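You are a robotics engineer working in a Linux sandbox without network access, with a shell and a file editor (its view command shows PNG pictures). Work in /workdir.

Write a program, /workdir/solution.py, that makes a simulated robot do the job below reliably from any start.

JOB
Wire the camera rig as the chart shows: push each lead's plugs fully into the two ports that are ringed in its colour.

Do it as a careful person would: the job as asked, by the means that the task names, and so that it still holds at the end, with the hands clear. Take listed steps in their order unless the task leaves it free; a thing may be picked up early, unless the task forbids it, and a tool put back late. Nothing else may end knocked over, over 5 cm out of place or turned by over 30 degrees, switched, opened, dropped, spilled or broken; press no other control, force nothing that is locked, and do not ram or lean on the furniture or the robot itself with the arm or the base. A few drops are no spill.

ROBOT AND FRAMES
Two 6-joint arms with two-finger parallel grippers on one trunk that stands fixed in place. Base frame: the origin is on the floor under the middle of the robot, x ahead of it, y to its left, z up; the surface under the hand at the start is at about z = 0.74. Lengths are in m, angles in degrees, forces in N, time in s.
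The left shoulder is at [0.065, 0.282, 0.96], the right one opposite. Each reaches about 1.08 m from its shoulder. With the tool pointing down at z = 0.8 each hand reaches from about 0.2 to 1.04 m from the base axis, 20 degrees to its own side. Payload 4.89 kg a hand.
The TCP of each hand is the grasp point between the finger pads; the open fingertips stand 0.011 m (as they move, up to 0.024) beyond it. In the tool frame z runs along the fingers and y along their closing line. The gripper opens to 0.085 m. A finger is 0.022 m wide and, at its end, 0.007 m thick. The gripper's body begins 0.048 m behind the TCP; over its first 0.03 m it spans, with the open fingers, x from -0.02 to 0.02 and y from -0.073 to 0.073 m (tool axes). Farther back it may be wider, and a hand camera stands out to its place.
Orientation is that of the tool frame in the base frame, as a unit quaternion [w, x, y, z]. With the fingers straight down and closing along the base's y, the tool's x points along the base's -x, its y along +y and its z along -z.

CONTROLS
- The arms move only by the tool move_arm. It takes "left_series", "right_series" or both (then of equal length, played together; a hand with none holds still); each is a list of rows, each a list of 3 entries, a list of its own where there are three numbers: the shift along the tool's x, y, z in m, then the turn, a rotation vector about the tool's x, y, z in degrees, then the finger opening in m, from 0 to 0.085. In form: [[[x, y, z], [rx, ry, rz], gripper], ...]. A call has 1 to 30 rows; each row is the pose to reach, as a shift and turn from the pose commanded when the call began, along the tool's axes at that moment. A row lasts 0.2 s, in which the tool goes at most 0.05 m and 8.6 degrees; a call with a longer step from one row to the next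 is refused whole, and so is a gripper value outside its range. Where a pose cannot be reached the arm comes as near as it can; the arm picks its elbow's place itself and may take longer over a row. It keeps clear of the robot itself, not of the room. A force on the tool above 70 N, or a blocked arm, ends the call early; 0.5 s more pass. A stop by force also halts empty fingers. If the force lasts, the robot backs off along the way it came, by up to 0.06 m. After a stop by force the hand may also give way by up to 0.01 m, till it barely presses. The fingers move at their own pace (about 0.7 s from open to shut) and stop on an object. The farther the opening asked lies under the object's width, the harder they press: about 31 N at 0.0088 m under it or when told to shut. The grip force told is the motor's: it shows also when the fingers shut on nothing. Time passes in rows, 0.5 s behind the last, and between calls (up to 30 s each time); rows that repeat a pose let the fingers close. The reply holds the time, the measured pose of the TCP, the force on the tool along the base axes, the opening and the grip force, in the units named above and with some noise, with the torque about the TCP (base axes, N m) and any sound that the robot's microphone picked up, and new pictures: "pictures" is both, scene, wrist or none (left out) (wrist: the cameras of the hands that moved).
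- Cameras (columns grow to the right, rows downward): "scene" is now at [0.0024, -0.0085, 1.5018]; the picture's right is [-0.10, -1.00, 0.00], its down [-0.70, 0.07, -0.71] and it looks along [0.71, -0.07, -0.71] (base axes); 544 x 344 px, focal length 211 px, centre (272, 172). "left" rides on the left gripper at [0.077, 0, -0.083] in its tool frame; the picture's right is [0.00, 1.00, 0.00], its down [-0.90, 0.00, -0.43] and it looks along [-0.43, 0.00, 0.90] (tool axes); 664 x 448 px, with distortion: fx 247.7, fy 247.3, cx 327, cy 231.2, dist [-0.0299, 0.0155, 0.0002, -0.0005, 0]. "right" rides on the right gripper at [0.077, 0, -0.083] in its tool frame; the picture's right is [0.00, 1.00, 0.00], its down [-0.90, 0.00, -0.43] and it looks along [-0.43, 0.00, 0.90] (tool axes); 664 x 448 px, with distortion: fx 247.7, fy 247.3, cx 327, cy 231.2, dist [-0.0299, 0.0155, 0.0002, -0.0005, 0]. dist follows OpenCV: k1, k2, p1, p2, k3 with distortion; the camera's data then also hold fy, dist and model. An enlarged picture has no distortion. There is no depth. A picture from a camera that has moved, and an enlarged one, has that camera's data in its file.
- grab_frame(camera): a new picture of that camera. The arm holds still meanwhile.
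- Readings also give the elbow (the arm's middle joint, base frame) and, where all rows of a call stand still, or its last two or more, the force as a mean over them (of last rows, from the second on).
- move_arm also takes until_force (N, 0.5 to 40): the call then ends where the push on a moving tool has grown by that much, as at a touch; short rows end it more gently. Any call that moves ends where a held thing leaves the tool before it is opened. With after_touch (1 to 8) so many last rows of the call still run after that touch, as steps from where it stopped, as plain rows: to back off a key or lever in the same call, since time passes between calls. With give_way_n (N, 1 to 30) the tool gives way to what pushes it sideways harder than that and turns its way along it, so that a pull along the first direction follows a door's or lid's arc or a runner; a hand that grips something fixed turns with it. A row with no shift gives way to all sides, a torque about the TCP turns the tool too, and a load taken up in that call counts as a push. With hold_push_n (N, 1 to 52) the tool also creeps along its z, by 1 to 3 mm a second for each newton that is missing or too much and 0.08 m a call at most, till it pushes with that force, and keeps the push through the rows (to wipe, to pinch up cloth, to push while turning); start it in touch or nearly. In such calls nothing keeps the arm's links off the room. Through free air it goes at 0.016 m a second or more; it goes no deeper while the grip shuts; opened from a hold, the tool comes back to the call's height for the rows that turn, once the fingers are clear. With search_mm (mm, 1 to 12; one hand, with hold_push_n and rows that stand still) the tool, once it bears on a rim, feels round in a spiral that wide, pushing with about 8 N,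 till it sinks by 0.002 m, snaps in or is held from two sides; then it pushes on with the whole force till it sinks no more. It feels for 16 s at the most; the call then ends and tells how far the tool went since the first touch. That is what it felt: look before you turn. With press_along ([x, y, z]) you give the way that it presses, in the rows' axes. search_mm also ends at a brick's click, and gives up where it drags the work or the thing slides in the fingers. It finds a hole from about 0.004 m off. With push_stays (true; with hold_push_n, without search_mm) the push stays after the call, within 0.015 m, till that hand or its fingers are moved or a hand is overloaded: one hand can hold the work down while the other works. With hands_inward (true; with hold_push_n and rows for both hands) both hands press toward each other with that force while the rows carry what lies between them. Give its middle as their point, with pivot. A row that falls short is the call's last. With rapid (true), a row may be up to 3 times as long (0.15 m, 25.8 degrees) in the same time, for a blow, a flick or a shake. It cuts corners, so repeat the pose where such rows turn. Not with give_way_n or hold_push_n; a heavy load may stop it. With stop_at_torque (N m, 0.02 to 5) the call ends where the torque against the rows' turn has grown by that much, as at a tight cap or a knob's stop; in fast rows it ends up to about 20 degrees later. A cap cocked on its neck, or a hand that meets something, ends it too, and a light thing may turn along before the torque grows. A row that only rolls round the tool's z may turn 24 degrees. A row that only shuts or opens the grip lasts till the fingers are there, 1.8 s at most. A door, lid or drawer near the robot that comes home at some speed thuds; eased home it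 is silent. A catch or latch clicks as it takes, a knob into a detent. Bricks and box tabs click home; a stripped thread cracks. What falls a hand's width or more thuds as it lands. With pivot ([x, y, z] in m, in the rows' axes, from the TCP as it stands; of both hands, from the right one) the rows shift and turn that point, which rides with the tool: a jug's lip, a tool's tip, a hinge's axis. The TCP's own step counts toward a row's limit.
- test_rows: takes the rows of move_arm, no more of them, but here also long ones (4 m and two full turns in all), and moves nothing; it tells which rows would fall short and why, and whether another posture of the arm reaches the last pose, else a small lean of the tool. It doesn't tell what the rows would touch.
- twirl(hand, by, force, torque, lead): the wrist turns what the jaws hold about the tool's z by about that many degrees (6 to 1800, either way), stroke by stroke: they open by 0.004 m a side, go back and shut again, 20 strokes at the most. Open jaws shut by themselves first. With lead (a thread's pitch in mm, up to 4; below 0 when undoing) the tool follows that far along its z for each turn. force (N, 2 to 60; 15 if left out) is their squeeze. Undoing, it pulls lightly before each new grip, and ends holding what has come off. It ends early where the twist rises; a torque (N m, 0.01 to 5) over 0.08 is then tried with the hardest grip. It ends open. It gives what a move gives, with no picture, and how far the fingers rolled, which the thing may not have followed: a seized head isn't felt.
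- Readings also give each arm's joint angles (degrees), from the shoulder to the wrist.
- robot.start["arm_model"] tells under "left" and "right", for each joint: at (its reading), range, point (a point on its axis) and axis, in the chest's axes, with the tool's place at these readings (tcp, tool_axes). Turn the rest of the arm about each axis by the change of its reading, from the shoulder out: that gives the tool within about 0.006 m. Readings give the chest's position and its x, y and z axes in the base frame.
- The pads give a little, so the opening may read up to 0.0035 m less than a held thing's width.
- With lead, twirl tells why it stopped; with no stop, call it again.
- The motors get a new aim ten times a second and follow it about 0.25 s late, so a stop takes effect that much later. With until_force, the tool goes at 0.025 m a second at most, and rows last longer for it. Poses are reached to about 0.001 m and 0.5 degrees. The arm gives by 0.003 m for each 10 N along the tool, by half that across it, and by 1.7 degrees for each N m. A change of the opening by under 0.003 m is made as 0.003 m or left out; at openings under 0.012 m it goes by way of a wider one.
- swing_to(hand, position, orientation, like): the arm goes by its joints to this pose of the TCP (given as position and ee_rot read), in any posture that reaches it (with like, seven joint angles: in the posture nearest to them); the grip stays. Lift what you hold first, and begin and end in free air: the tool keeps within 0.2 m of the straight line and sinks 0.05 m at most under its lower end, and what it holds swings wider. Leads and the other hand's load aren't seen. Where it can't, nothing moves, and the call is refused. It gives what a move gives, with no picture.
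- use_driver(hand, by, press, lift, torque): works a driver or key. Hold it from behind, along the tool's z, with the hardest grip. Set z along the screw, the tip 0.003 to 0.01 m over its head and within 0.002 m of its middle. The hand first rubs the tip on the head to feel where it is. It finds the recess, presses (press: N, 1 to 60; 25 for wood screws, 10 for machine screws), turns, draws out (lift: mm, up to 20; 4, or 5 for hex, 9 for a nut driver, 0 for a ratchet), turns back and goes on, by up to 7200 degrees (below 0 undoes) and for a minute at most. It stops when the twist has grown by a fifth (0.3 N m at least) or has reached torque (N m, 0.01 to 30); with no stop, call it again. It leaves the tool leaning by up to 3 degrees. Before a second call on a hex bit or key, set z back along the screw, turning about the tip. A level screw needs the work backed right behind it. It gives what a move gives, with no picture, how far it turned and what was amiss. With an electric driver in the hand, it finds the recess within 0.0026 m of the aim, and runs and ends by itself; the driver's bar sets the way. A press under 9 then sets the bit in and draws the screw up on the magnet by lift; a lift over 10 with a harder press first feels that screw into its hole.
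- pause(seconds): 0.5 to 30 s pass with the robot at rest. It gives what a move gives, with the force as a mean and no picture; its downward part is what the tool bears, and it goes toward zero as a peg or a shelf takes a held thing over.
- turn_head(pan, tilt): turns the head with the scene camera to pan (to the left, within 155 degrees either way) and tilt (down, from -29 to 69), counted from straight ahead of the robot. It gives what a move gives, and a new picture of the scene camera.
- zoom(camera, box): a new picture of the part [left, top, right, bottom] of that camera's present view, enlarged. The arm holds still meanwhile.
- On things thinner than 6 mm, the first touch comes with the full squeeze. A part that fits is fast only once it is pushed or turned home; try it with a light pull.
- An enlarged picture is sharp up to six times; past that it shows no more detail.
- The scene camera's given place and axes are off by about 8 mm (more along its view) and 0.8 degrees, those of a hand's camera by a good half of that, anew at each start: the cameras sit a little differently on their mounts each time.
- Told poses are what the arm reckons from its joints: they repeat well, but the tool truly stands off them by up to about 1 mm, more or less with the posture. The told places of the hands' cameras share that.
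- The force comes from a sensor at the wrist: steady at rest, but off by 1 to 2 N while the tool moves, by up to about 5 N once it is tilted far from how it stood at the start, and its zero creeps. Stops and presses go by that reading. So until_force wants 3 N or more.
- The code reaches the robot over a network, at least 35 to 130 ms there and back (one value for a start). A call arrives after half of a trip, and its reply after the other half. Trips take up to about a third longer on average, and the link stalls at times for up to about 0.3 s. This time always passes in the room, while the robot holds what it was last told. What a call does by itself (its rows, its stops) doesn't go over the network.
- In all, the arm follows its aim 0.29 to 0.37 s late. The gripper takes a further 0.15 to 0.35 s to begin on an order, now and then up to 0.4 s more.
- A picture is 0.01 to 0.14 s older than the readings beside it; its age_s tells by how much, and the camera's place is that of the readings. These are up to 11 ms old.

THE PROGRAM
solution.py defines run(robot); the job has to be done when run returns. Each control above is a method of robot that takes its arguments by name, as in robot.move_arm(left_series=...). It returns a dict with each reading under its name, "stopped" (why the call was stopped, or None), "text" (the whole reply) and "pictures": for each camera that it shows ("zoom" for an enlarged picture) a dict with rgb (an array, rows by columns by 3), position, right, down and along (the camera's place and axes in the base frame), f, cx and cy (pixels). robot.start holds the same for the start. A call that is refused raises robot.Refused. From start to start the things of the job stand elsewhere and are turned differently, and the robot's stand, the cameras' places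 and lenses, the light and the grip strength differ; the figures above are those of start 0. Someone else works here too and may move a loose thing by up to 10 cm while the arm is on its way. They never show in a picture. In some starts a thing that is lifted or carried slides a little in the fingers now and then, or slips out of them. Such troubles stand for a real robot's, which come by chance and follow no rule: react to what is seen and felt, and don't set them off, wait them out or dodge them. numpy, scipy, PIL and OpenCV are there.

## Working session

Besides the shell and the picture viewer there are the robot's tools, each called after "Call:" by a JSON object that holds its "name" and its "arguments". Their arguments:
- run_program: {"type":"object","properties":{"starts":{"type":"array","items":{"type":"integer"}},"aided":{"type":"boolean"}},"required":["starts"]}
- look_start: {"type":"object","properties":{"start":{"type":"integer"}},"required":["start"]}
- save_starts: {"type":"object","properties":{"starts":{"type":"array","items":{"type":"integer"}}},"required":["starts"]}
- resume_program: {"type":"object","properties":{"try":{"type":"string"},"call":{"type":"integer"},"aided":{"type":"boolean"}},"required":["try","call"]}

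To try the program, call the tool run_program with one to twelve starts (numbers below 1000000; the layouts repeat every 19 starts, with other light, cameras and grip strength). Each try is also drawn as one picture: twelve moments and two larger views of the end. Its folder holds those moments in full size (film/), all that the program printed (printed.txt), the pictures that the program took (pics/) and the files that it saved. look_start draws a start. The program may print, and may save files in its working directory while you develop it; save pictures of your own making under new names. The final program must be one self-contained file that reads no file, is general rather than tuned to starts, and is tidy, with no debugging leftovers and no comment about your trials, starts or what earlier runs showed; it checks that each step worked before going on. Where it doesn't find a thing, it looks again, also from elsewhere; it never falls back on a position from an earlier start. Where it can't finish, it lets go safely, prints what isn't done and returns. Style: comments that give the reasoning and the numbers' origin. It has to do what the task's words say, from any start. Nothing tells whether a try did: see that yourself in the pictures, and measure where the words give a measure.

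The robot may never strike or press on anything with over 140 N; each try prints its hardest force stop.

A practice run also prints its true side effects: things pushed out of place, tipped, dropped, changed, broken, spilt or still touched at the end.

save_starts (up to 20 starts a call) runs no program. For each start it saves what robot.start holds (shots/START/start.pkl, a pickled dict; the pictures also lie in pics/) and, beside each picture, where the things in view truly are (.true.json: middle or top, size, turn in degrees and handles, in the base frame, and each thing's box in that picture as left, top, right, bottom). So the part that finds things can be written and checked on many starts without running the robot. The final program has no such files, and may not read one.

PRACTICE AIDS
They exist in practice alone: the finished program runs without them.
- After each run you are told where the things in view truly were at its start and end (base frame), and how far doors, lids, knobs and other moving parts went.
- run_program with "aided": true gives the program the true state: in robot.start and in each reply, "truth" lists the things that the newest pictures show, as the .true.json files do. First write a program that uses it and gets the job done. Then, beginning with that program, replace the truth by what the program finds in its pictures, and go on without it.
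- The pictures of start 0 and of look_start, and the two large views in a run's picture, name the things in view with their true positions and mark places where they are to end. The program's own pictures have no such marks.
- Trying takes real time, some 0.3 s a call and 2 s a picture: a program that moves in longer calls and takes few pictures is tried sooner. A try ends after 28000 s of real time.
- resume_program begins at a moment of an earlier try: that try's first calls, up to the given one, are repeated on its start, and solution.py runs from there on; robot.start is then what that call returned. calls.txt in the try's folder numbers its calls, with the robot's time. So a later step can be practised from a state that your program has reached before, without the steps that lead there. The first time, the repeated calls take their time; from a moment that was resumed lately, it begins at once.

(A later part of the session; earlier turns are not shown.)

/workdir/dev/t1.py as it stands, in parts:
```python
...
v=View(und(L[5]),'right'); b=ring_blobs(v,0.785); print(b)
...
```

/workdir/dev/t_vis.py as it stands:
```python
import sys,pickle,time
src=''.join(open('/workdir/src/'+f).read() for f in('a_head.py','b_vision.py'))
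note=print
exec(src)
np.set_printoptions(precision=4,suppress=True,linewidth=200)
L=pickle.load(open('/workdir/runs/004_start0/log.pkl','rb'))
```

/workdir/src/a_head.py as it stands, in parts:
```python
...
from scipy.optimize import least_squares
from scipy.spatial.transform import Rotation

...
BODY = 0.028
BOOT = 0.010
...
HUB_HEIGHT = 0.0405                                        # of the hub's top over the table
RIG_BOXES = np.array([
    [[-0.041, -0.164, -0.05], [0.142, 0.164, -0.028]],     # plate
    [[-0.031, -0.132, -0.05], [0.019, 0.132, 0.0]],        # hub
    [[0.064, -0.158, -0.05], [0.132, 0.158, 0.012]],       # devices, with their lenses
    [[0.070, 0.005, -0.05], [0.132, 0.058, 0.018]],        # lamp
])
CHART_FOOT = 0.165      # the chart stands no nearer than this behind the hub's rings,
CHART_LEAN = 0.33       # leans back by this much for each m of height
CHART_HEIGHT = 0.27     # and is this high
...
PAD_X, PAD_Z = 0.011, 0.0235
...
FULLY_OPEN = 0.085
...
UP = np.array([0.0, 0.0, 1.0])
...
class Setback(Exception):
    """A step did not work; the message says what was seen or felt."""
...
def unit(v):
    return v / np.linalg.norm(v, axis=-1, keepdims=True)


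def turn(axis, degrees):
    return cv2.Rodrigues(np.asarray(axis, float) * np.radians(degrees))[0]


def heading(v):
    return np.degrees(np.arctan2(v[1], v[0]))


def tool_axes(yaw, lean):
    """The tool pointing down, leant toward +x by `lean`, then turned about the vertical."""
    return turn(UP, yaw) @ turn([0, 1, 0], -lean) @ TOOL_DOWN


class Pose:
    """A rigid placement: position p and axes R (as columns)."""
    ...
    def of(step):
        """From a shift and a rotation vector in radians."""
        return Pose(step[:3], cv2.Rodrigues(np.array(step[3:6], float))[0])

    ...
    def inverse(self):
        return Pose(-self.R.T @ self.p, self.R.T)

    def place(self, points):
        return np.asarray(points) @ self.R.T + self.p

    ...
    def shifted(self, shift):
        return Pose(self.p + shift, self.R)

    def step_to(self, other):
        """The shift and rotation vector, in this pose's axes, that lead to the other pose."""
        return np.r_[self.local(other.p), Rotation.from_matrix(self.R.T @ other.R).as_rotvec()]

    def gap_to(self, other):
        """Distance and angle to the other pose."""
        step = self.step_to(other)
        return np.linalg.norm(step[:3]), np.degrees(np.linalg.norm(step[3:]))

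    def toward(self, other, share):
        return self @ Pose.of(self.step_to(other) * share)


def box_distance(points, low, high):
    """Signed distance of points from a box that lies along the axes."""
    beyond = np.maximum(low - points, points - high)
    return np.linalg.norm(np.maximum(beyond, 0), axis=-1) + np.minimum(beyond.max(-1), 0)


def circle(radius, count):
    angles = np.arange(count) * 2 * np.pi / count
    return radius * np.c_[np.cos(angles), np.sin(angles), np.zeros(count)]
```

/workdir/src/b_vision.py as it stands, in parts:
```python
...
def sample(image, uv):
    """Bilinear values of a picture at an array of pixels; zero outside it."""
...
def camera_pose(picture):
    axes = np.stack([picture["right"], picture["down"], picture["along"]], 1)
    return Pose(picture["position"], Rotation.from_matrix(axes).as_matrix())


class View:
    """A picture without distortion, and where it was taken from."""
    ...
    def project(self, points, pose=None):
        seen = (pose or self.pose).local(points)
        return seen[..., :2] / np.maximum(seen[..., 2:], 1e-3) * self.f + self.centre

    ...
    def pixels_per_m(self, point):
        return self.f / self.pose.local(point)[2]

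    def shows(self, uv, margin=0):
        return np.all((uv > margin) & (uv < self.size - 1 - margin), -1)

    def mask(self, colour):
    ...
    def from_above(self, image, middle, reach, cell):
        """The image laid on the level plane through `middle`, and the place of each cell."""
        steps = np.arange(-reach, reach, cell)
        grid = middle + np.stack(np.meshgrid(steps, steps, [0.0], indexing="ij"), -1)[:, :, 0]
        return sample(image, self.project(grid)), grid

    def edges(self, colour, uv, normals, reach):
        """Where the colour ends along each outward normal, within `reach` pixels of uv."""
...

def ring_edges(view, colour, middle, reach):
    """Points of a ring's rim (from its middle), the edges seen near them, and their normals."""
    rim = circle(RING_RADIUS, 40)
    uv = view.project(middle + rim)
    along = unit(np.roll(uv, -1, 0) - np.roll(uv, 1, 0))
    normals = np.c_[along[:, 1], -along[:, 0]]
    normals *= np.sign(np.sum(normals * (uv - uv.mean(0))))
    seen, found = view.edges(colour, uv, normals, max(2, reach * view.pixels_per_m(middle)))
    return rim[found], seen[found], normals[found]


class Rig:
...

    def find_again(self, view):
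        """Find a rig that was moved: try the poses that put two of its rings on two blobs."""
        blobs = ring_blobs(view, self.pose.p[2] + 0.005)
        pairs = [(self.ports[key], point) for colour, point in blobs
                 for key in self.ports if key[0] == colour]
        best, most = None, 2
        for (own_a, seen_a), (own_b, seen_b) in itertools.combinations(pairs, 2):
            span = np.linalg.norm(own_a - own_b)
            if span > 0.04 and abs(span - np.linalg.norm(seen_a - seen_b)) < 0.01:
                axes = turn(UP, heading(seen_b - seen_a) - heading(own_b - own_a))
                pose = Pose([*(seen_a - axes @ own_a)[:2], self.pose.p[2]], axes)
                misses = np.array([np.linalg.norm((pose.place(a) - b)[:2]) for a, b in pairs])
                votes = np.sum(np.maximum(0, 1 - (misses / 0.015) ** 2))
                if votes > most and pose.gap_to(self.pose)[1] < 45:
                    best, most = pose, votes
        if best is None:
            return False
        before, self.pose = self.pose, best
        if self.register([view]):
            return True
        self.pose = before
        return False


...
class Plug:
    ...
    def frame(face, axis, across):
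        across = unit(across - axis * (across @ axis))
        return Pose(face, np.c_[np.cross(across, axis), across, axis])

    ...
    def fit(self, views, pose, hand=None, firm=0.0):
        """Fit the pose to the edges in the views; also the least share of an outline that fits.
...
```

```bash
cd /workdir; python3 - <<'E'
s=open('src/b_vision.py').read()
a=s.index('def ring_edges('); b=s.index('    def find_again(')
new='''def ring_middle(view, colour, guess, reach):
    """The pixel at the middle of the ring within `reach` of `guess`; None if it does not show."""
    radii = np.hypot(*np.mgrid[-19:20, -19:20]) * 0.001
    inside = (radii > 0.008) & (radii < RING_RADIUS - 0.0005)      # the port itself is dark
    outside = (radii > RING_RADIUS + 0.001) & (radii < 0.019)
    flat, grid = view.from_above(view.mask(colour), guess, reach + 0.019, 0.001)
    scores = cv2.filter2D(flat, -1, inside / inside.sum() - outside / outside.sum())[19:-19, 19:-19]
    if scores.max() < 0.3:
        return None
    middle = grid[19:-19, 19:-19][np.unravel_index(scores.argmax(), scores.shape)]
    pixel, scale = view.project(middle), view.pixels_per_m(middle)
    rim = view.project(middle + circle(RING_RADIUS, 40)) - pixel
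    along = unit(np.roll(rim, -1, 0) - np.roll(rim, 1, 0))
    normals = along[:, ::-1] * [1, -1]
    normals *= np.sign(np.sum(normals * rim))
    seen, found = view.edges(colour, pixel + rim, normals, max(2, 0.0025 * scale))
    # Shift and size are fitted to the rim; what plugs and cords hide of it is weighed out. The
    # size has to be free, since blur and colour cast swell or shrink a ring by about 1 %.
    terms = np.c_[normals, np.sum(normals * rim, 1)][found]
    offsets = np.sum(normals * (seen - pixel - rim), 1)[found]
    noise, step = max(0.25, 0.00012 * scale), np.zeros(3)
    for slack in (8, 4, 2, 1, 1, 1):
        weights = 1 / (1 + ((offsets - terms @ step) / (noise * slack)) ** 2)
        step = np.linalg.solve((terms.T * weights) @ terms + np.diag([1e-6, 1e-6, (noise / 0.01) ** 2]),
                               (terms.T * weights) @ offsets)
    return pixel + step[:2] if np.sum(np.abs(offsets - terms @ step) < 2 * noise) >= 22 else None


class Rig:
    """Where the rig stands, where its ports are on it, and which of them are plugged."""

    # Told tool poses are off by a few tenths of a mm with the posture, so each view is allowed a
    # nudge of its own. The cameras' mounting errors are those that the task names.
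    NUDGE = np.r_[[0.0004] * 3, np.radians([0.05] * 3)]
    MOUNT = np.r_[[0.005] * 3, np.radians([0.6] * 3)]
    SIGHT = 0.0001      # how well a ring's middle is seen

    def __init__(self, rings):
        self.plugged = set()
        self.set_rings(rings)

    def set_rings(self, rings):
        hub = np.array([rings[colour, "hub"] for colour in COLOURS])
        along = np.linalg.svd(hub[:, :2] - hub[:, :2].mean(0))[2][0]
        self.pose = Pose(hub.mean(0), turn(UP, heading(along * np.sign(along[1])) - 90))
        self.ports = {key: self.pose.local(point) for key, point in rings.items()}

    def port(self, key):
        return self.pose.place(self.ports[key])

    def rings(self):
        return self.pose.place(list(self.ports.values()))

    def table(self):
        return self.pose.p[2] - HUB_HEIGHT

    def sightings(self, view, reach):
        """The numbers of the rings that a view shows, their pixels, and a pixel's weight."""
        rings = self.rings()
        pixels = [ring_middle(view, key[0], ring, reach) if view.shows(view.project(ring)) else None
                  for key, ring in zip(self.ports, rings)]
        numbers = np.array([n for n, pixel in enumerate(pixels) if pixel is not None], int)
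        weights = view.pose.local(rings[numbers])[:, 2:] / (view.f * self.SIGHT)
        return numbers, np.reshape([pixels[n] for n in numbers], (-1, 2)), weights

    @staticmethod
    def adjust(views, sightings, unpack, count):
        """Fit `count` unknowns of spread 1, which `unpack` turns into rings and camera poses."""
        def misfit(x, shares):
            rings, poses = unpack(x)
            errors = np.concatenate([
                (view.project(rings[numbers], pose) - pixels) * weights
                for view, pose, (numbers, pixels, weights) in zip(views, poses, sightings)])
            return np.r_[x, (errors * shares).ravel()]

        x, shares = np.zeros(count), 0.1
        for slack in (10, 3, 3):            # false sightings lose their weight from round to round
            x = least_squares(misfit, x, args=(shares,), method="lm").x
            errors = np.linalg.norm(misfit(x, 1)[count:].reshape(-1, 2), axis=1)
            shares = 1 / np.sqrt(1 + (errors[:, None] / slack) ** 2)
        return x, errors < 4

    def calibrate(self, views):
        """Fit the rings and each camera's mounting error to views from several sides."""
        cameras = sorted({view.camera for view in views})
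        for reach in (0.04, 0.005):
            sightings = [self.sightings(view, reach) for view in views]
            start = self.rings()
            first_nudge = start.size + 6 * len(cameras)

            def mounts(x):
                return dict(zip(cameras, x[start.size:first_nudge].reshape(-1, 6) * self.MOUNT))

            def unpack(x):
                mount, nudges = mounts(x), x[first_nudge:].reshape(-1, 6) * self.NUDGE
                return start + x[:start.size].reshape(-1, 3) * 0.03, [
                    view.told @ Pose.of(mount[view.camera] + nudge) for view, nudge in zip(views, nudges)]

            x, good = self.adjust(views, sightings, unpack, first_nudge + 6 * len(views))
            rings, poses = unpack(x)
            self.set_rings(dict(zip(self.ports, rings)))
            for view, pose in zip(views, poses):
                view.pose = pose
        counts = np.bincount(np.concatenate([s[0] for s in sightings])[good], minlength=len(self.ports))
        note("calibrate", counts, [len(s[0]) for s in sightings], good.mean(), "nudges", np.abs(x[first_nudge:]).max().round(1), {c: np.r_[m[:3] * 1000, np.degrees(m[3:])].round(2) for c, m in mounts(x).items()})  #DEV
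        if counts.min() < 3 or good.mean() < 0.85 or np.abs(x[first_nudge:]).max() > 4.5:
            raise Setback("the views of the rings do not agree")
        return {camera: Pose.of(mount) for camera, mount in mounts(x).items()}

    def register(self, views):
        """Fit the rig's place, and a nudge for each view, to the rings. True if they fit."""
        sightings = [self.sightings(view, 0.015) for view in views]
        local = np.array(list(self.ports.values()))
        if len({number for numbers, _, _ in sightings for number in numbers}) < 2:
            return False

        def stand(x):
            return self.pose @ Pose.of([x[0] * 0.01, x[1] * 0.01, 0, 0, 0, x[2] * 0.05])

        def unpack(x):
            nudges = x[3:].reshape(-1, 6) * self.NUDGE
            return stand(x).place(local), [v.pose @ Pose.of(nudge) for v, nudge in zip(views, nudges)]

        x, good = self.adjust(views, sightings, unpack, 3 + 6 * len(views))
        note("register", [len(s[0]) for s in sightings], int(good.sum()), "rig mm/deg", (x[:3] * [10, 10, 2.86]).round(2), "nudges", x[3:].round(1))  #DEV
        if good.sum() < 2 or good.mean() < 0.6 or np.abs(x[3:]).max() > 5:
            return False
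        for view, pose in zip(views, unpack(x)[1]):
            view.pose = pose
        self.pose = stand(x)
        return True

'''
open('src/b_vision.py','w').write(s[:a]+new+s[b:])
E
sed -i 's/^idx=.*/idx=[4,5,7,9,11,17,25,27,29,31,24,8,28,34,37]/' dev/t1.py; python3 dev/t1.py 2>&1 | tail -20
```

```text
0 9 False; 2 9 False; 4 11 False; 6 10 False; 8 13 True; 10 13 False; 12 10 False; 14 12 False; 16 11 False; 18 9 False; 20 9 False; 22 9 False; 24 12 True; 26 9 False; [('red', array([ 0.8734, -0.0696,  0.785 ])), ('red', array([ 0.7495, -0.1423,  0.785 ])), ('orange', array([ 0.8833, -0.1339,  0.785 ])), ('orange', array([ 0.7503, -0.0569,  0.785 ])), ('yellow', array([0.8864, 0.059 , 0.785 ])), ('yellow', array([ 0.751 , -0.0139,  0.785 ])), ('green', array([0.7516, 0.0286, 0.785 ])), ('blue', array([0.887 , 0.1025, 0.785 ])), ('blue', array([0.752 , 0.0715, 0.785 ])), ('purple', array([ 0.8967, -0.0031,  0.785 ])), ('purple', array([ 0.7498, -0.0996,  0.785 ]))]
calibrate [15  9 15 11 14 10 15  8 15  8 15  8] [7, 12, 9, 8, 8, 10, 11, 9, 8, 7, 9, 12, 12, 11, 10] 1.0 nudges 1.8 {'left': array([-1.12,  0.12, -2.3 ,  0.7 ,  0.03, -0.05]), 'right': array([-3.56, -0.08,  2.5 ,  0.55, -0.31,  0.42])}
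2.4559743404388428
('red', 'hub') [-0.     -0.1075 -0.0001]
('red', 'device') [ 0.1114 -0.0313  0.0058]
('orange', 'hub') [-0.     -0.0215 -0.    ]
('orange', 'device') [ 0.1114 -0.0899  0.0117]
('yellow', 'hub') [0.     0.0215 0.    ]
('yellow', 'device') [0.1112 0.0897 0.012 ]
('green', 'hub') [0.     0.0645 0.    ]
('green', 'device') [ 0.1114 -0.1329  0.0116]
('blue', 'hub') [-0.      0.1075  0.0001]
('blue', 'device') [0.1112 0.1329 0.0117]
('purple', 'hub') [ 0.     -0.0645 -0.0001]
('purple', 'device') [0.1114 0.0312 0.0176]
[ 0.7516 -0.0404  0.781 ] -1.40792452496909
left [-1.1217  0.1177 -2.2959] [ 0.6975  0.0288 -0.0541]
right [-3.5626 -0.0807  2.5019] [ 0.5548 -0.3055  0.4216]
```

```bash
cd /workdir; cat > src/c_motion.py <<'E'


# ---------------------------------------------------------------- arms and room

class Arm:
    """Reach and bulk of one arm, elbow up and wrist as at the start, from the robot's model."""

    def __init__(self, side, reading):
        model = reading["arm_model"][side]
        points = np.array(model["point"]) + reading["chest position"]
        across, roll = np.array(model["axis"])[[1, 6]]
        wrist = points[6] + roll * ((points[5] - points[6]) @ roll)
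        self.base = points[0]
        self.upper = np.linalg.norm(np.cross(points[3] - points[1], across))
        self.fore = np.linalg.norm(np.cross(points[4] - points[3], across))
        self.offset = (wrist - self.base) @ across
        self.link = np.linalg.norm(wrist - points[5])
        self.hand = np.linalg.norm(np.add(model["tcp"], reading["chest position"]) - wrist)
        # A nearly straight arm follows badly, so the elbow keeps a bend of 18 degrees.
        self.span = abs(self.upper + self.fore * np.exp(1j * np.radians(18)))

    def balls(self, tool, gap):
        """Balls (x, y, z, radius) that fill hand, wrist and forearm; None if out of reach."""
        wrist = tool.p - self.hand * tool.R[:, 2]
        out = wrist - self.base
        azimuth = np.arctan2(out[1], out[0]) - np.arcsin(self.offset / max(np.hypot(*out[:2]), 0.2))
        ahead = np.array([np.cos(azimuth), np.sin(azimuth), 0])
        across = np.array([-ahead[1], ahead[0], 0])
        link = np.cross(tool.R[:, 2], across)
        # The wrist keeps 20 degrees off its dead centre, and the last joint as far off its stop.
        if np.linalg.norm(link) < 0.34 or unit(link) @ tool.R[:, 0] > 0.9:
            return None
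        knuckle = wrist - self.link * unit(link)
        end = knuckle - self.offset * across
        span = np.linalg.norm(end - self.base)
        if not 0.25 < span < self.span:
            return None
        rise = (np.arctan2(end[2] - self.base[2], (end - self.base) @ ahead)
                + np.arccos((self.upper ** 2 + span ** 2 - self.fore ** 2) / (2 * self.upper * span)))
        elbow = self.base + self.upper * (np.cos(rise) * ahead + np.sin(rise) * UP)
        joints = [wrist + 0.02 * unit(link), knuckle, (knuckle + end) / 2, end,
                  *(end + share * (elbow - end) for share in (0.2, 0.4, 0.6))]
        # The gripper, as the task gives it and as the other hand's camera shows it.
        half, tip = gap / 2, PAD_Z - 0.0125 * (gap / FULLY_OPEN) ** 2
        finger = np.array([
            [0.007, half + 0.004, tip - 0.004, 0.004], [-0.007, half + 0.004, tip - 0.004, 0.004],
            [0, half + 0.006, tip - 0.020, 0.011], [0, half + 0.012, tip - 0.045, 0.016],
            [0, half / 2 + 0.030, -0.045, 0.020], [0, 0.052, -0.065, 0.021]])
        gripper = np.r_[finger, finger * [1, -1, 1, 1], [
            [0, 0, -0.075, 0.030], [0, 0, -0.125, 0.042], [0, 0, -0.18, 0.045],
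            [0.08, 0, -0.098, 0.018], [0.05, 0, -0.115, 0.014]]]      # the last two: the camera
        return np.r_[np.c_[tool.place(gripper[:, :3]), gripper[:, 3]],
                     np.c_[joints, np.full(len(joints), 0.052)]]


class Room:
    """What the arms have to keep off: table, rig, standing plugs, chart and walls."""

    def __init__(self, rig):
        self.rig = rig
        self.frame = rig.pose           # chart and table stay where they are if the rig is moved
        self.sides = {}                 # by hand: a point of the table's side edge, and its normal

    def see_side(self, view, side):
        """Find the table's edge on that side, because a wall may stand right beyond it."""
        sign = 1 if side == "left" else -1
        along, out = np.arange(-0.15, 0.12, 0.01), np.arange(0.3, 1.0, 0.004)
        cells = np.stack(np.meshgrid(along, sign * out, [-HUB_HEIGHT], indexing="ij"), -1)[:, :, 0]
        mat = sample(view.mask("mat"), view.project(self.frame.place(cells))) > 0.5
        mat = cv2.morphologyEx(mat.astype(np.uint8), cv2.MORPH_OPEN, np.ones((1, 5)))
        ends = np.array([(x, out[row > 0][-1]) for x, row in zip(along, mat) if row.any()])
        if len(ends) >= 8:
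            slope, end = theilslopes(ends[:, 1], ends[:, 0])[:2]
            normal = unit(np.array([-np.clip(slope, -0.15, 0.15), sign, 0]))
            self.sides[side] = self.frame.place([0, sign * end, 0]), self.frame.R @ normal
            note("side", side, np.round(self.sides[side], 3).tolist())  #DEV

    def clearance(self, balls, others=None):
        """The least distance of the balls from the room, and from other balls."""
        points = balls[:, :3]
        standing = [self.rig.ports[key] + [[-0.008, -0.009, 0], [0.008, 0.009, BODY + BOOT + 0.005]]
                    for key in self.rig.plugged]
        boxes = np.array([*RIG_BOXES, *standing])
        on_rig = box_distance(self.rig.pose.local(points)[:, None], boxes[:, 0], boxes[:, 1]).min(1)
        level = self.frame.local(points) + HUB_HEIGHT * UP
        upright = level - np.outer(CHART_LEAN * level[:, 2], [1, 0, 0])
        chart = 0.95 * box_distance(upright, [CHART_FOOT, -0.28, -1], [1, 0.28, CHART_HEIGHT])
        walls = [(point - points) @ normal + 0.01 for point, normal in self.sides.values()]
        least = np.min(np.min([level[:, 2], on_rig, chart, *walls], 0) - balls[:, 3])
        if others is None:
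            return least
        apart = np.linalg.norm(points[:, None] - others[:, :3], axis=2) - balls[:, 3:] - others[:, 3]
        return min(least, apart.min() - 0.02)


def spread(path, shift, angle):
    """Poses along a path of straight legs, no more than `shift` and `angle` apart."""
    poses = [path[0]]
    for start, end in zip(path, path[1:]):
        count = max(1, int(np.ceil(np.max(np.divide(start.gap_to(end), (shift, angle))))))
        step = start.step_to(end)
        poses += [start @ Pose.of(step * (n + 1) / count) for n in range(count)]
    return poses


class Hand:
    """One hand: its readings, its camera, and the moves that take it round the room."""

    MARGIN = 0.012      # kept from the room on the way; the aim is cut short by less at corners

    def __init__(self, robot, side):
        self.robot, self.side = robot, side
        self.sign = 1 if side == "left" else -1
        self.arm = Arm(side, robot.start)
        self.read(robot.start)
        self.aim = self.pose                # rows count from the commanded pose, so it is kept
        self.opening = min(self.gap, FULLY_OPEN)
        self.mount = self.pose.inverse() @ camera_pose(robot.start["pictures"][side])
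        self.mount_error = Pose()
        self.load = np.zeros((0, 4))        # balls that fill what is held, in the tool frame
        self.room = self.other = None

    def read(self, reply):
        w, x, y, z = reply[self.side + "_ee_rot"]
        self.pose = Pose(reply[self.side + "_position"], Rotation.from_quat([x, y, z, w]).as_matrix())
        self.force = np.array(reply[self.side + "_wrist_force"])
        self.gap = reply[self.side + "_finger_gap"]

    def send(self, poses, opening=None, **options):
        """One call with these poses as its rows."""
        self.opening = self.opening if opening is None else float(opening)
        steps = [self.aim.step_to(pose) for pose in poses]
        rows = [[step[:3].tolist(), np.degrees(step[3:]).tolist(), self.opening] for step in steps]
        try:
            reply = self.robot.move_arm(**{self.side + "_series": rows}, **options)
        except self.robot.Refused as refusal:
            raise Setback(f"a move was refused: {refusal}") from None
        self.read(reply)
        self.other.read(reply)
        self.cut_short = bool(reply["stopped"]) or "out of reach" in reply["text"]
        self.aim = self.pose if self.cut_short else poses[-1]
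        told(self, reply, poses)  #DEV
        return reply

    def follow(self, path, opening=None, speed=0.23, **options):
        """Go along the path with an even start and stop. True if the move ran to its end."""
        ticks = 4                           # a row is made of up to this many fine steps
        fine = spread([self.aim, *path], speed * 0.2 / ticks, min(8.2, speed * 100) / ticks)
        ramp = [1, 2, 3] if speed < 0.1 else [2]
        while len(fine) > 1:
            count = min(len(fine) - 1, ticks * 20)
            sizes = []
            while sum(sizes) < count:
                ends = [ramp[n] for n in (len(sizes),) if n < len(ramp)]
                left = count - sum(sizes)
                ends += [size for n, size in enumerate(ramp) if left <= sum(ramp[:n + 1])]
                sizes.append(min(left, ticks, *ends))
            rows = [fine[n] for n in np.cumsum(sizes)]
            self.send(rows + rows[-1:] * (count == len(fine) - 1), opening, **options)
            if self.cut_short:
                return False
            fine = fine[count:]
        return True

    def clearance(self, tool, gap=None, alone=False):
        """How far the arm would keep off everything in that pose; -1 if it is out of reach."""
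        balls = self.arm.balls(tool, max(self.gap, self.opening) if gap is None else gap)
        if balls is None:
            return -1
        balls = np.r_[balls, np.c_[tool.place(self.load[:, :3]), self.load[:, 3]]]
        others = None if alone else self.other.arm.balls(self.other.pose, self.other.gap)
        return self.room.clearance(balls, others)

    def routes(self, goal):
        """Ways to the goal: straight, then ever higher, then round by the robot's side."""
        start = self.aim
        yield [goal]
        for back, rises in ((0, (0, 0.015, 0.03, 0.05, 0.08, 0.12)), (0.08, (0.03, 0.1)), (0.2, (0.1,))):
            for rise, share in itertools.product(rises, (0.35, 0)):
                level = max(start.p[2], goal.p[2]) + rise
                first, last = start.toward(goal, share), start.toward(goal, 0.7 if back else 1)
                yield [pose.shifted([-back, 0, level - pose.p[2]]) for pose in (first, last)] + [goal]

    def route(self, goal, gap):
        """The first route that keeps the margin, or as much of it as its ends do."""
        at_start, at_goal = self.clearance(self.aim, gap), self.clearance(goal, gap)
        if at_goal < 0:
            return None

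        def clear(pose):
            allowed = min(at_end - 0.001 + 0.2 * np.linalg.norm(pose.p - end.p)
                          for at_end, end in ((at_start, self.aim), (at_goal, goal)))
            return self.clearance(pose, gap) >= min(self.MARGIN, allowed)

        return next((path for path in self.routes(goal)
                     if all(map(clear, spread([self.aim, *path], 0.015, 5)))), None)

    def go(self, goal, opening=None, speed=0.23):
        """Go to the goal by a clear route; the other hand makes way if it has to."""
        gap = max(self.gap, self.opening, opening or 0)
        path = self.route(goal, gap)
        if path is None and not len(self.other.load) and self.other.park():
            path = self.route(goal, gap)
        if path is None:
            raise Setback("there is no clear way for the hand")
        if not self.follow(path, opening, speed):
            raise Setback("the hand was stopped on its way")

    def home(self):
        """A pose high up and to the hand's own side, from which its camera sees the table."""
        return Pose([0.47, self.room.frame.p[1] + self.sign * 0.24, 1.03], tool_axes(0, 10))

    def park(self):
        """Go home if the hand is not there and the way is clear. True if it went."""
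        path = self.aim.gap_to(self.home())[0] > 0.01 and self.route(self.home(), FULLY_OPEN)
        return bool(path) and self.follow(path, FULLY_OPEN)

    def viewpoint(self, target, yaw, lean, distance):
        """The tool pose from which the camera sees the target 8 degrees off its picture's middle,
        on the side away from the fingers."""
        axes = tool_axes(yaw, lean)
        sight = axes @ self.mount.R @ turn([1, 0, 0], 8)[:, 2]
        return Pose(target - distance * sight - axes @ self.mount.p, axes)

    def look(self, points=None):
        """An enlarged picture that takes in the points; without points, the whole picture."""
        picture = self.robot.start["pictures"][self.side]
        camera = self.pose @ self.mount @ self.mount_error
        return enlarge(self.robot, self.side, picture, camera, points, self.mount_error)


def enlarge(robot, name, picture, camera, points, mount_error=Pose()):
    """Zoom in on the points, with a camera that stands at `camera` and has the picture's lens."""
    size = np.array(picture["rgb"].shape[1::-1])
    low, high = np.zeros(2), size
    if points is not None:
        seen = camera.local(points)
        uv = seen[:, :2] / np.maximum(seen[:, 2:], 0.01) * picture["f"] + [picture["cx"], picture["cy"]]
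        half = size / 2 * np.clip(np.max(np.ptp(uv, axis=0) / size), 1 / 6, 1)   # sharp up to 6 times
        middle = np.clip((uv.min(0) + uv.max(0)) / 2, half, size - half)
        low, high = middle - half, middle + half
    reply = robot.zoom(camera=name, box=[int(round(v)) for v in (*low, *high)])
    keep(name, reply, mount_error)  #DEV
    return View(reply["pictures"]["zoom"], name, mount_error)
E
sed -i 's/^from scipy.spatial.transform import Rotation/&\nfrom scipy.stats import theilslopes/' src/a_head.py
cat > dev/t_vis.py <<'E'
import sys,pickle,time,glob,os
src=''.join(open(f).read() for f in sorted(glob.glob('/workdir/src/[a-d]_*.py')))
note=print
def told(*a): pass
def keep(*a): pass
exec(compile(src,'src','exec'))
np.set_printoptions(precision=4,suppress=True,linewidth=200)
def log(n): return pickle.load(open(glob.glob('/workdir/runs/%03d_*/log.pkl'%n)[0],'rb'))
class Fake:
    def __init__(s,n=0): s.start=pickle.load(open(f'/workdir/shots/{n}/start.pkl','rb'))
RIG={'red':(-.1095,-.0319,.006),'orange':(-.0219,-.0916,.012),'yellow':(.0219,.0916,.012),'green':(.0657,-.1355,.012),'blue':(.1095,.1355,.012),'purple':(-.0657,.0319,.018)}
def mkrig(x=.7518,y=-.0407,yaw=-1.38):
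    P=Pose([x,y,.7808],turn(UP,yaw)); rings={}
    for c,(a,b,z) in RIG.items(): rings[c,'hub']=P.place([0,a,0]); rings[c,'device']=P.place([.1135,b,z])
    return Rig(rings)
def mkhands(rig,n=0):
    r=Fake(n); room=Room(rig); l,rr=Hand(r,'left'),Hand(r,'right'); l.other,rr.other=rr,l; l.room=rr.room=room
    return l,rr
E
cat > dev/t4.py <<'E'
exec(open('/workdir/dev/t_vis.py').read())
L=log(4)
rig=mkrig(); l,r=mkhands(rig)
print(vars(l.arm))
for p in L[:40:2]:
    h=l if p['cam']=='left' else r
    T=Pose(*p['tool']); h.arm.span=0.83
    b=h.arm.balls(T,.085); end=b[-4,:3]; s=np.linalg.norm(end-h.arm.base)
    print(round(np.degrees(np.arccos(np.clip((s*s-h.arm.upper**2-h.arm.fore**2)/(2*h.arm.upper*h.arm.fore),-1,1))),1),p['q'][3],round(h.clearance(T,alone=True),3),end='; ')
print()
def cov(design,x=.7518):
    rig=mkrig(x); l,r=mkhands(rig); views=[]
    C=rig.pose.place([.055,0,0])
    for j,h in enumerate((l,r)):
        for yaw,lean,d,dx,dy in design:
            T=h.viewpoint(C+[dx,h.sign*dy,0],-h.sign*yaw,lean,d)
            cam=T@h.mount; s=cam.local(rig.rings()); uv=s[:,:2]/s[:,2:]
            vis=(abs(uv[:,0])<1.25)&(uv[:,1]>-.85)&((uv[:,1]<0.17)|((abs(uv[:,0])<.27)&(uv[:,1]<.42))|((abs(uv[:,0])>.62)&(uv[:,1]<.35)))
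            print('%.3f/%d'%(h.clearance(T,alone=True),vis.sum()),end=' ')
            views.append((j,cam,vis))
    R0=rig.rings()
    def f(x):
        P=R0+x[:36].reshape(12,3)*.03; out=[x]
        for k,(j,cam,vis) in enumerate(views):
            c=cam@Pose.of(x[36+6*j:42+6*j]*Rig.MOUNT+x[48+6*k:54+6*k]*Rig.NUDGE); s=c.local(P[vis]); z=cam.local(R0[vis])[:,2:]
            out.append((s[:,:2]/s[:,2:]*z/1e-4).ravel())
        return np.concatenate(out)
    n=48+6*len(views); f0=f(np.zeros(n)); J=np.stack([(f(np.eye(n)[i]*1e-5)-f0)/1e-5 for i in range(n)],1)
    sd=np.sqrt(np.diag(np.linalg.inv(J.T@J)))
    print('\n rings',(sd[:36].reshape(12,3)*30).max(0).round(2),'mount',(sd[36:42]*[5,5,5,.6,.6,.6]).round(2))
D1=[(0,12,.30,0,0),(0,12,.20,0,.15),(0,45,.18,0,0),(60,30,.25,0,0)]
cov(D1); cov(D1,.81); cov(D1,.63)
D2=[(0,20,.40,0,0),(0,12,.19,0,.14),(0,50,.20,0,-.03),(65,35,.22,0,0),(-40,15,.25,0,0)]
cov(D2); cov(D2,.81); cov(D2,.63)
D3=[(0,25,.42,0,0),(-30,12,.19,0,.1),(0,55,.20,0,-.03),(70,35,.22,0,0)]
cov(D3); cov(D3,.81); cov(D3,.63)
E
python3 dev/t4.py
```

```text
{'base': array([0.0601, 0.4201, 0.9599]), 'upper': np.float64(0.42500174691958015), 'fore': np.float64(0.3919750336829019), 'offset': np.float64(-0.13400719004465275), 'link': np.float64(0.09993000411164198), 'hand': np.float64(0.24203852380613292), 'span': np.float64(0.8069349805857382)}
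27.6 27.4 0.124; 61.7 61.7 0.14; 95.1 95.1 0.132; 110.5 110.5 0.126; 38.8 38.8 0.134; 52.1 52.2 0.133; 65.2 65.0 0.112; 2.6 4.0 0.12; 97.1 97.0 0.103; 28.6 28.8 0.045; 4.7 4.2 0.125; 54.8 54.8 0.14; 88.7 88.8 0.133; 103.9 104.0 0.128; 45.7 45.7 0.135; 26.0 26.0 0.134; 3.7 3.7 0.136; 5.8 5.2 0.043; 66.9 67.0 0.081; 5.1 4.7 0.036; 
0.179/12 0.087/9 0.065/12 0.110/12 0.180/12 0.086/9 0.064/12 0.109/12 
 rings [0.39 0.45 0.65] mount [0.41 0.58 0.57 0.06 0.07 0.06]
0.179/12 0.087/9 0.065/12 0.110/12 0.180/12 0.086/9 0.064/12 0.109/12 
 rings [0.39 0.45 0.65] mount [0.41 0.58 0.57 0.06 0.07 0.06]
0.179/12 0.087/9 0.065/12 0.110/12 0.180/12 0.086/9 0.064/12 0.109/12 
 rings [0.39 0.45 0.65] mount [0.41 0.58 0.57 0.06 0.07 0.06]
0.259/12 0.078/9 0.068/12 0.081/12 0.126/12 0.259/12 0.077/9 0.067/12 0.084/12 0.121/12 
 rings [0.3  0.32 0.55] mount [0.33 0.48 0.47 0.04 0.05 0.05]
0.259/12 0.078/9 0.068/12 0.081/12 -1.000/12 0.259/12 0.077/9 0.067/12 0.084/12 0.121/12 
 rings [0.3  0.32 0.55] mount [0.33 0.48 0.47 0.04 0.05 0.05]
0.259/12 0.078/9 0.068/12 0.081/12 0.126/12 0.259/12 0.077/9 0.067/12 0.084/12 0.121/12 
 rings [0.3  0.32 0.55] mount [0.33 0.48 0.47 0.04 0.05 0.05]
0.271/12 0.070/7 0.062/12 0.081/12 0.270/12 0.075/7 0.061/12 0.084/12 
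 rings [0.33 0.34 0.55] mount [0.34 0.52 0.48 0.04 0.07 0.06]
0.271/12 0.070/7 0.062/12 0.081/12 0.270/12 0.075/7 0.061/12 0.084/12 
 rings [0.33 0.34 0.55] mount [0.34 0.52 0.48 0.04 0.07 0.06]
0.271/12 0.070/7 0.062/12 0.081/12 0.270/12 0.075/7 0.061/12 0.084/12 
 rings [0.33 0.34 0.55] mount [0.34 0.52 0.48 0.04 0.07 0.06]
```

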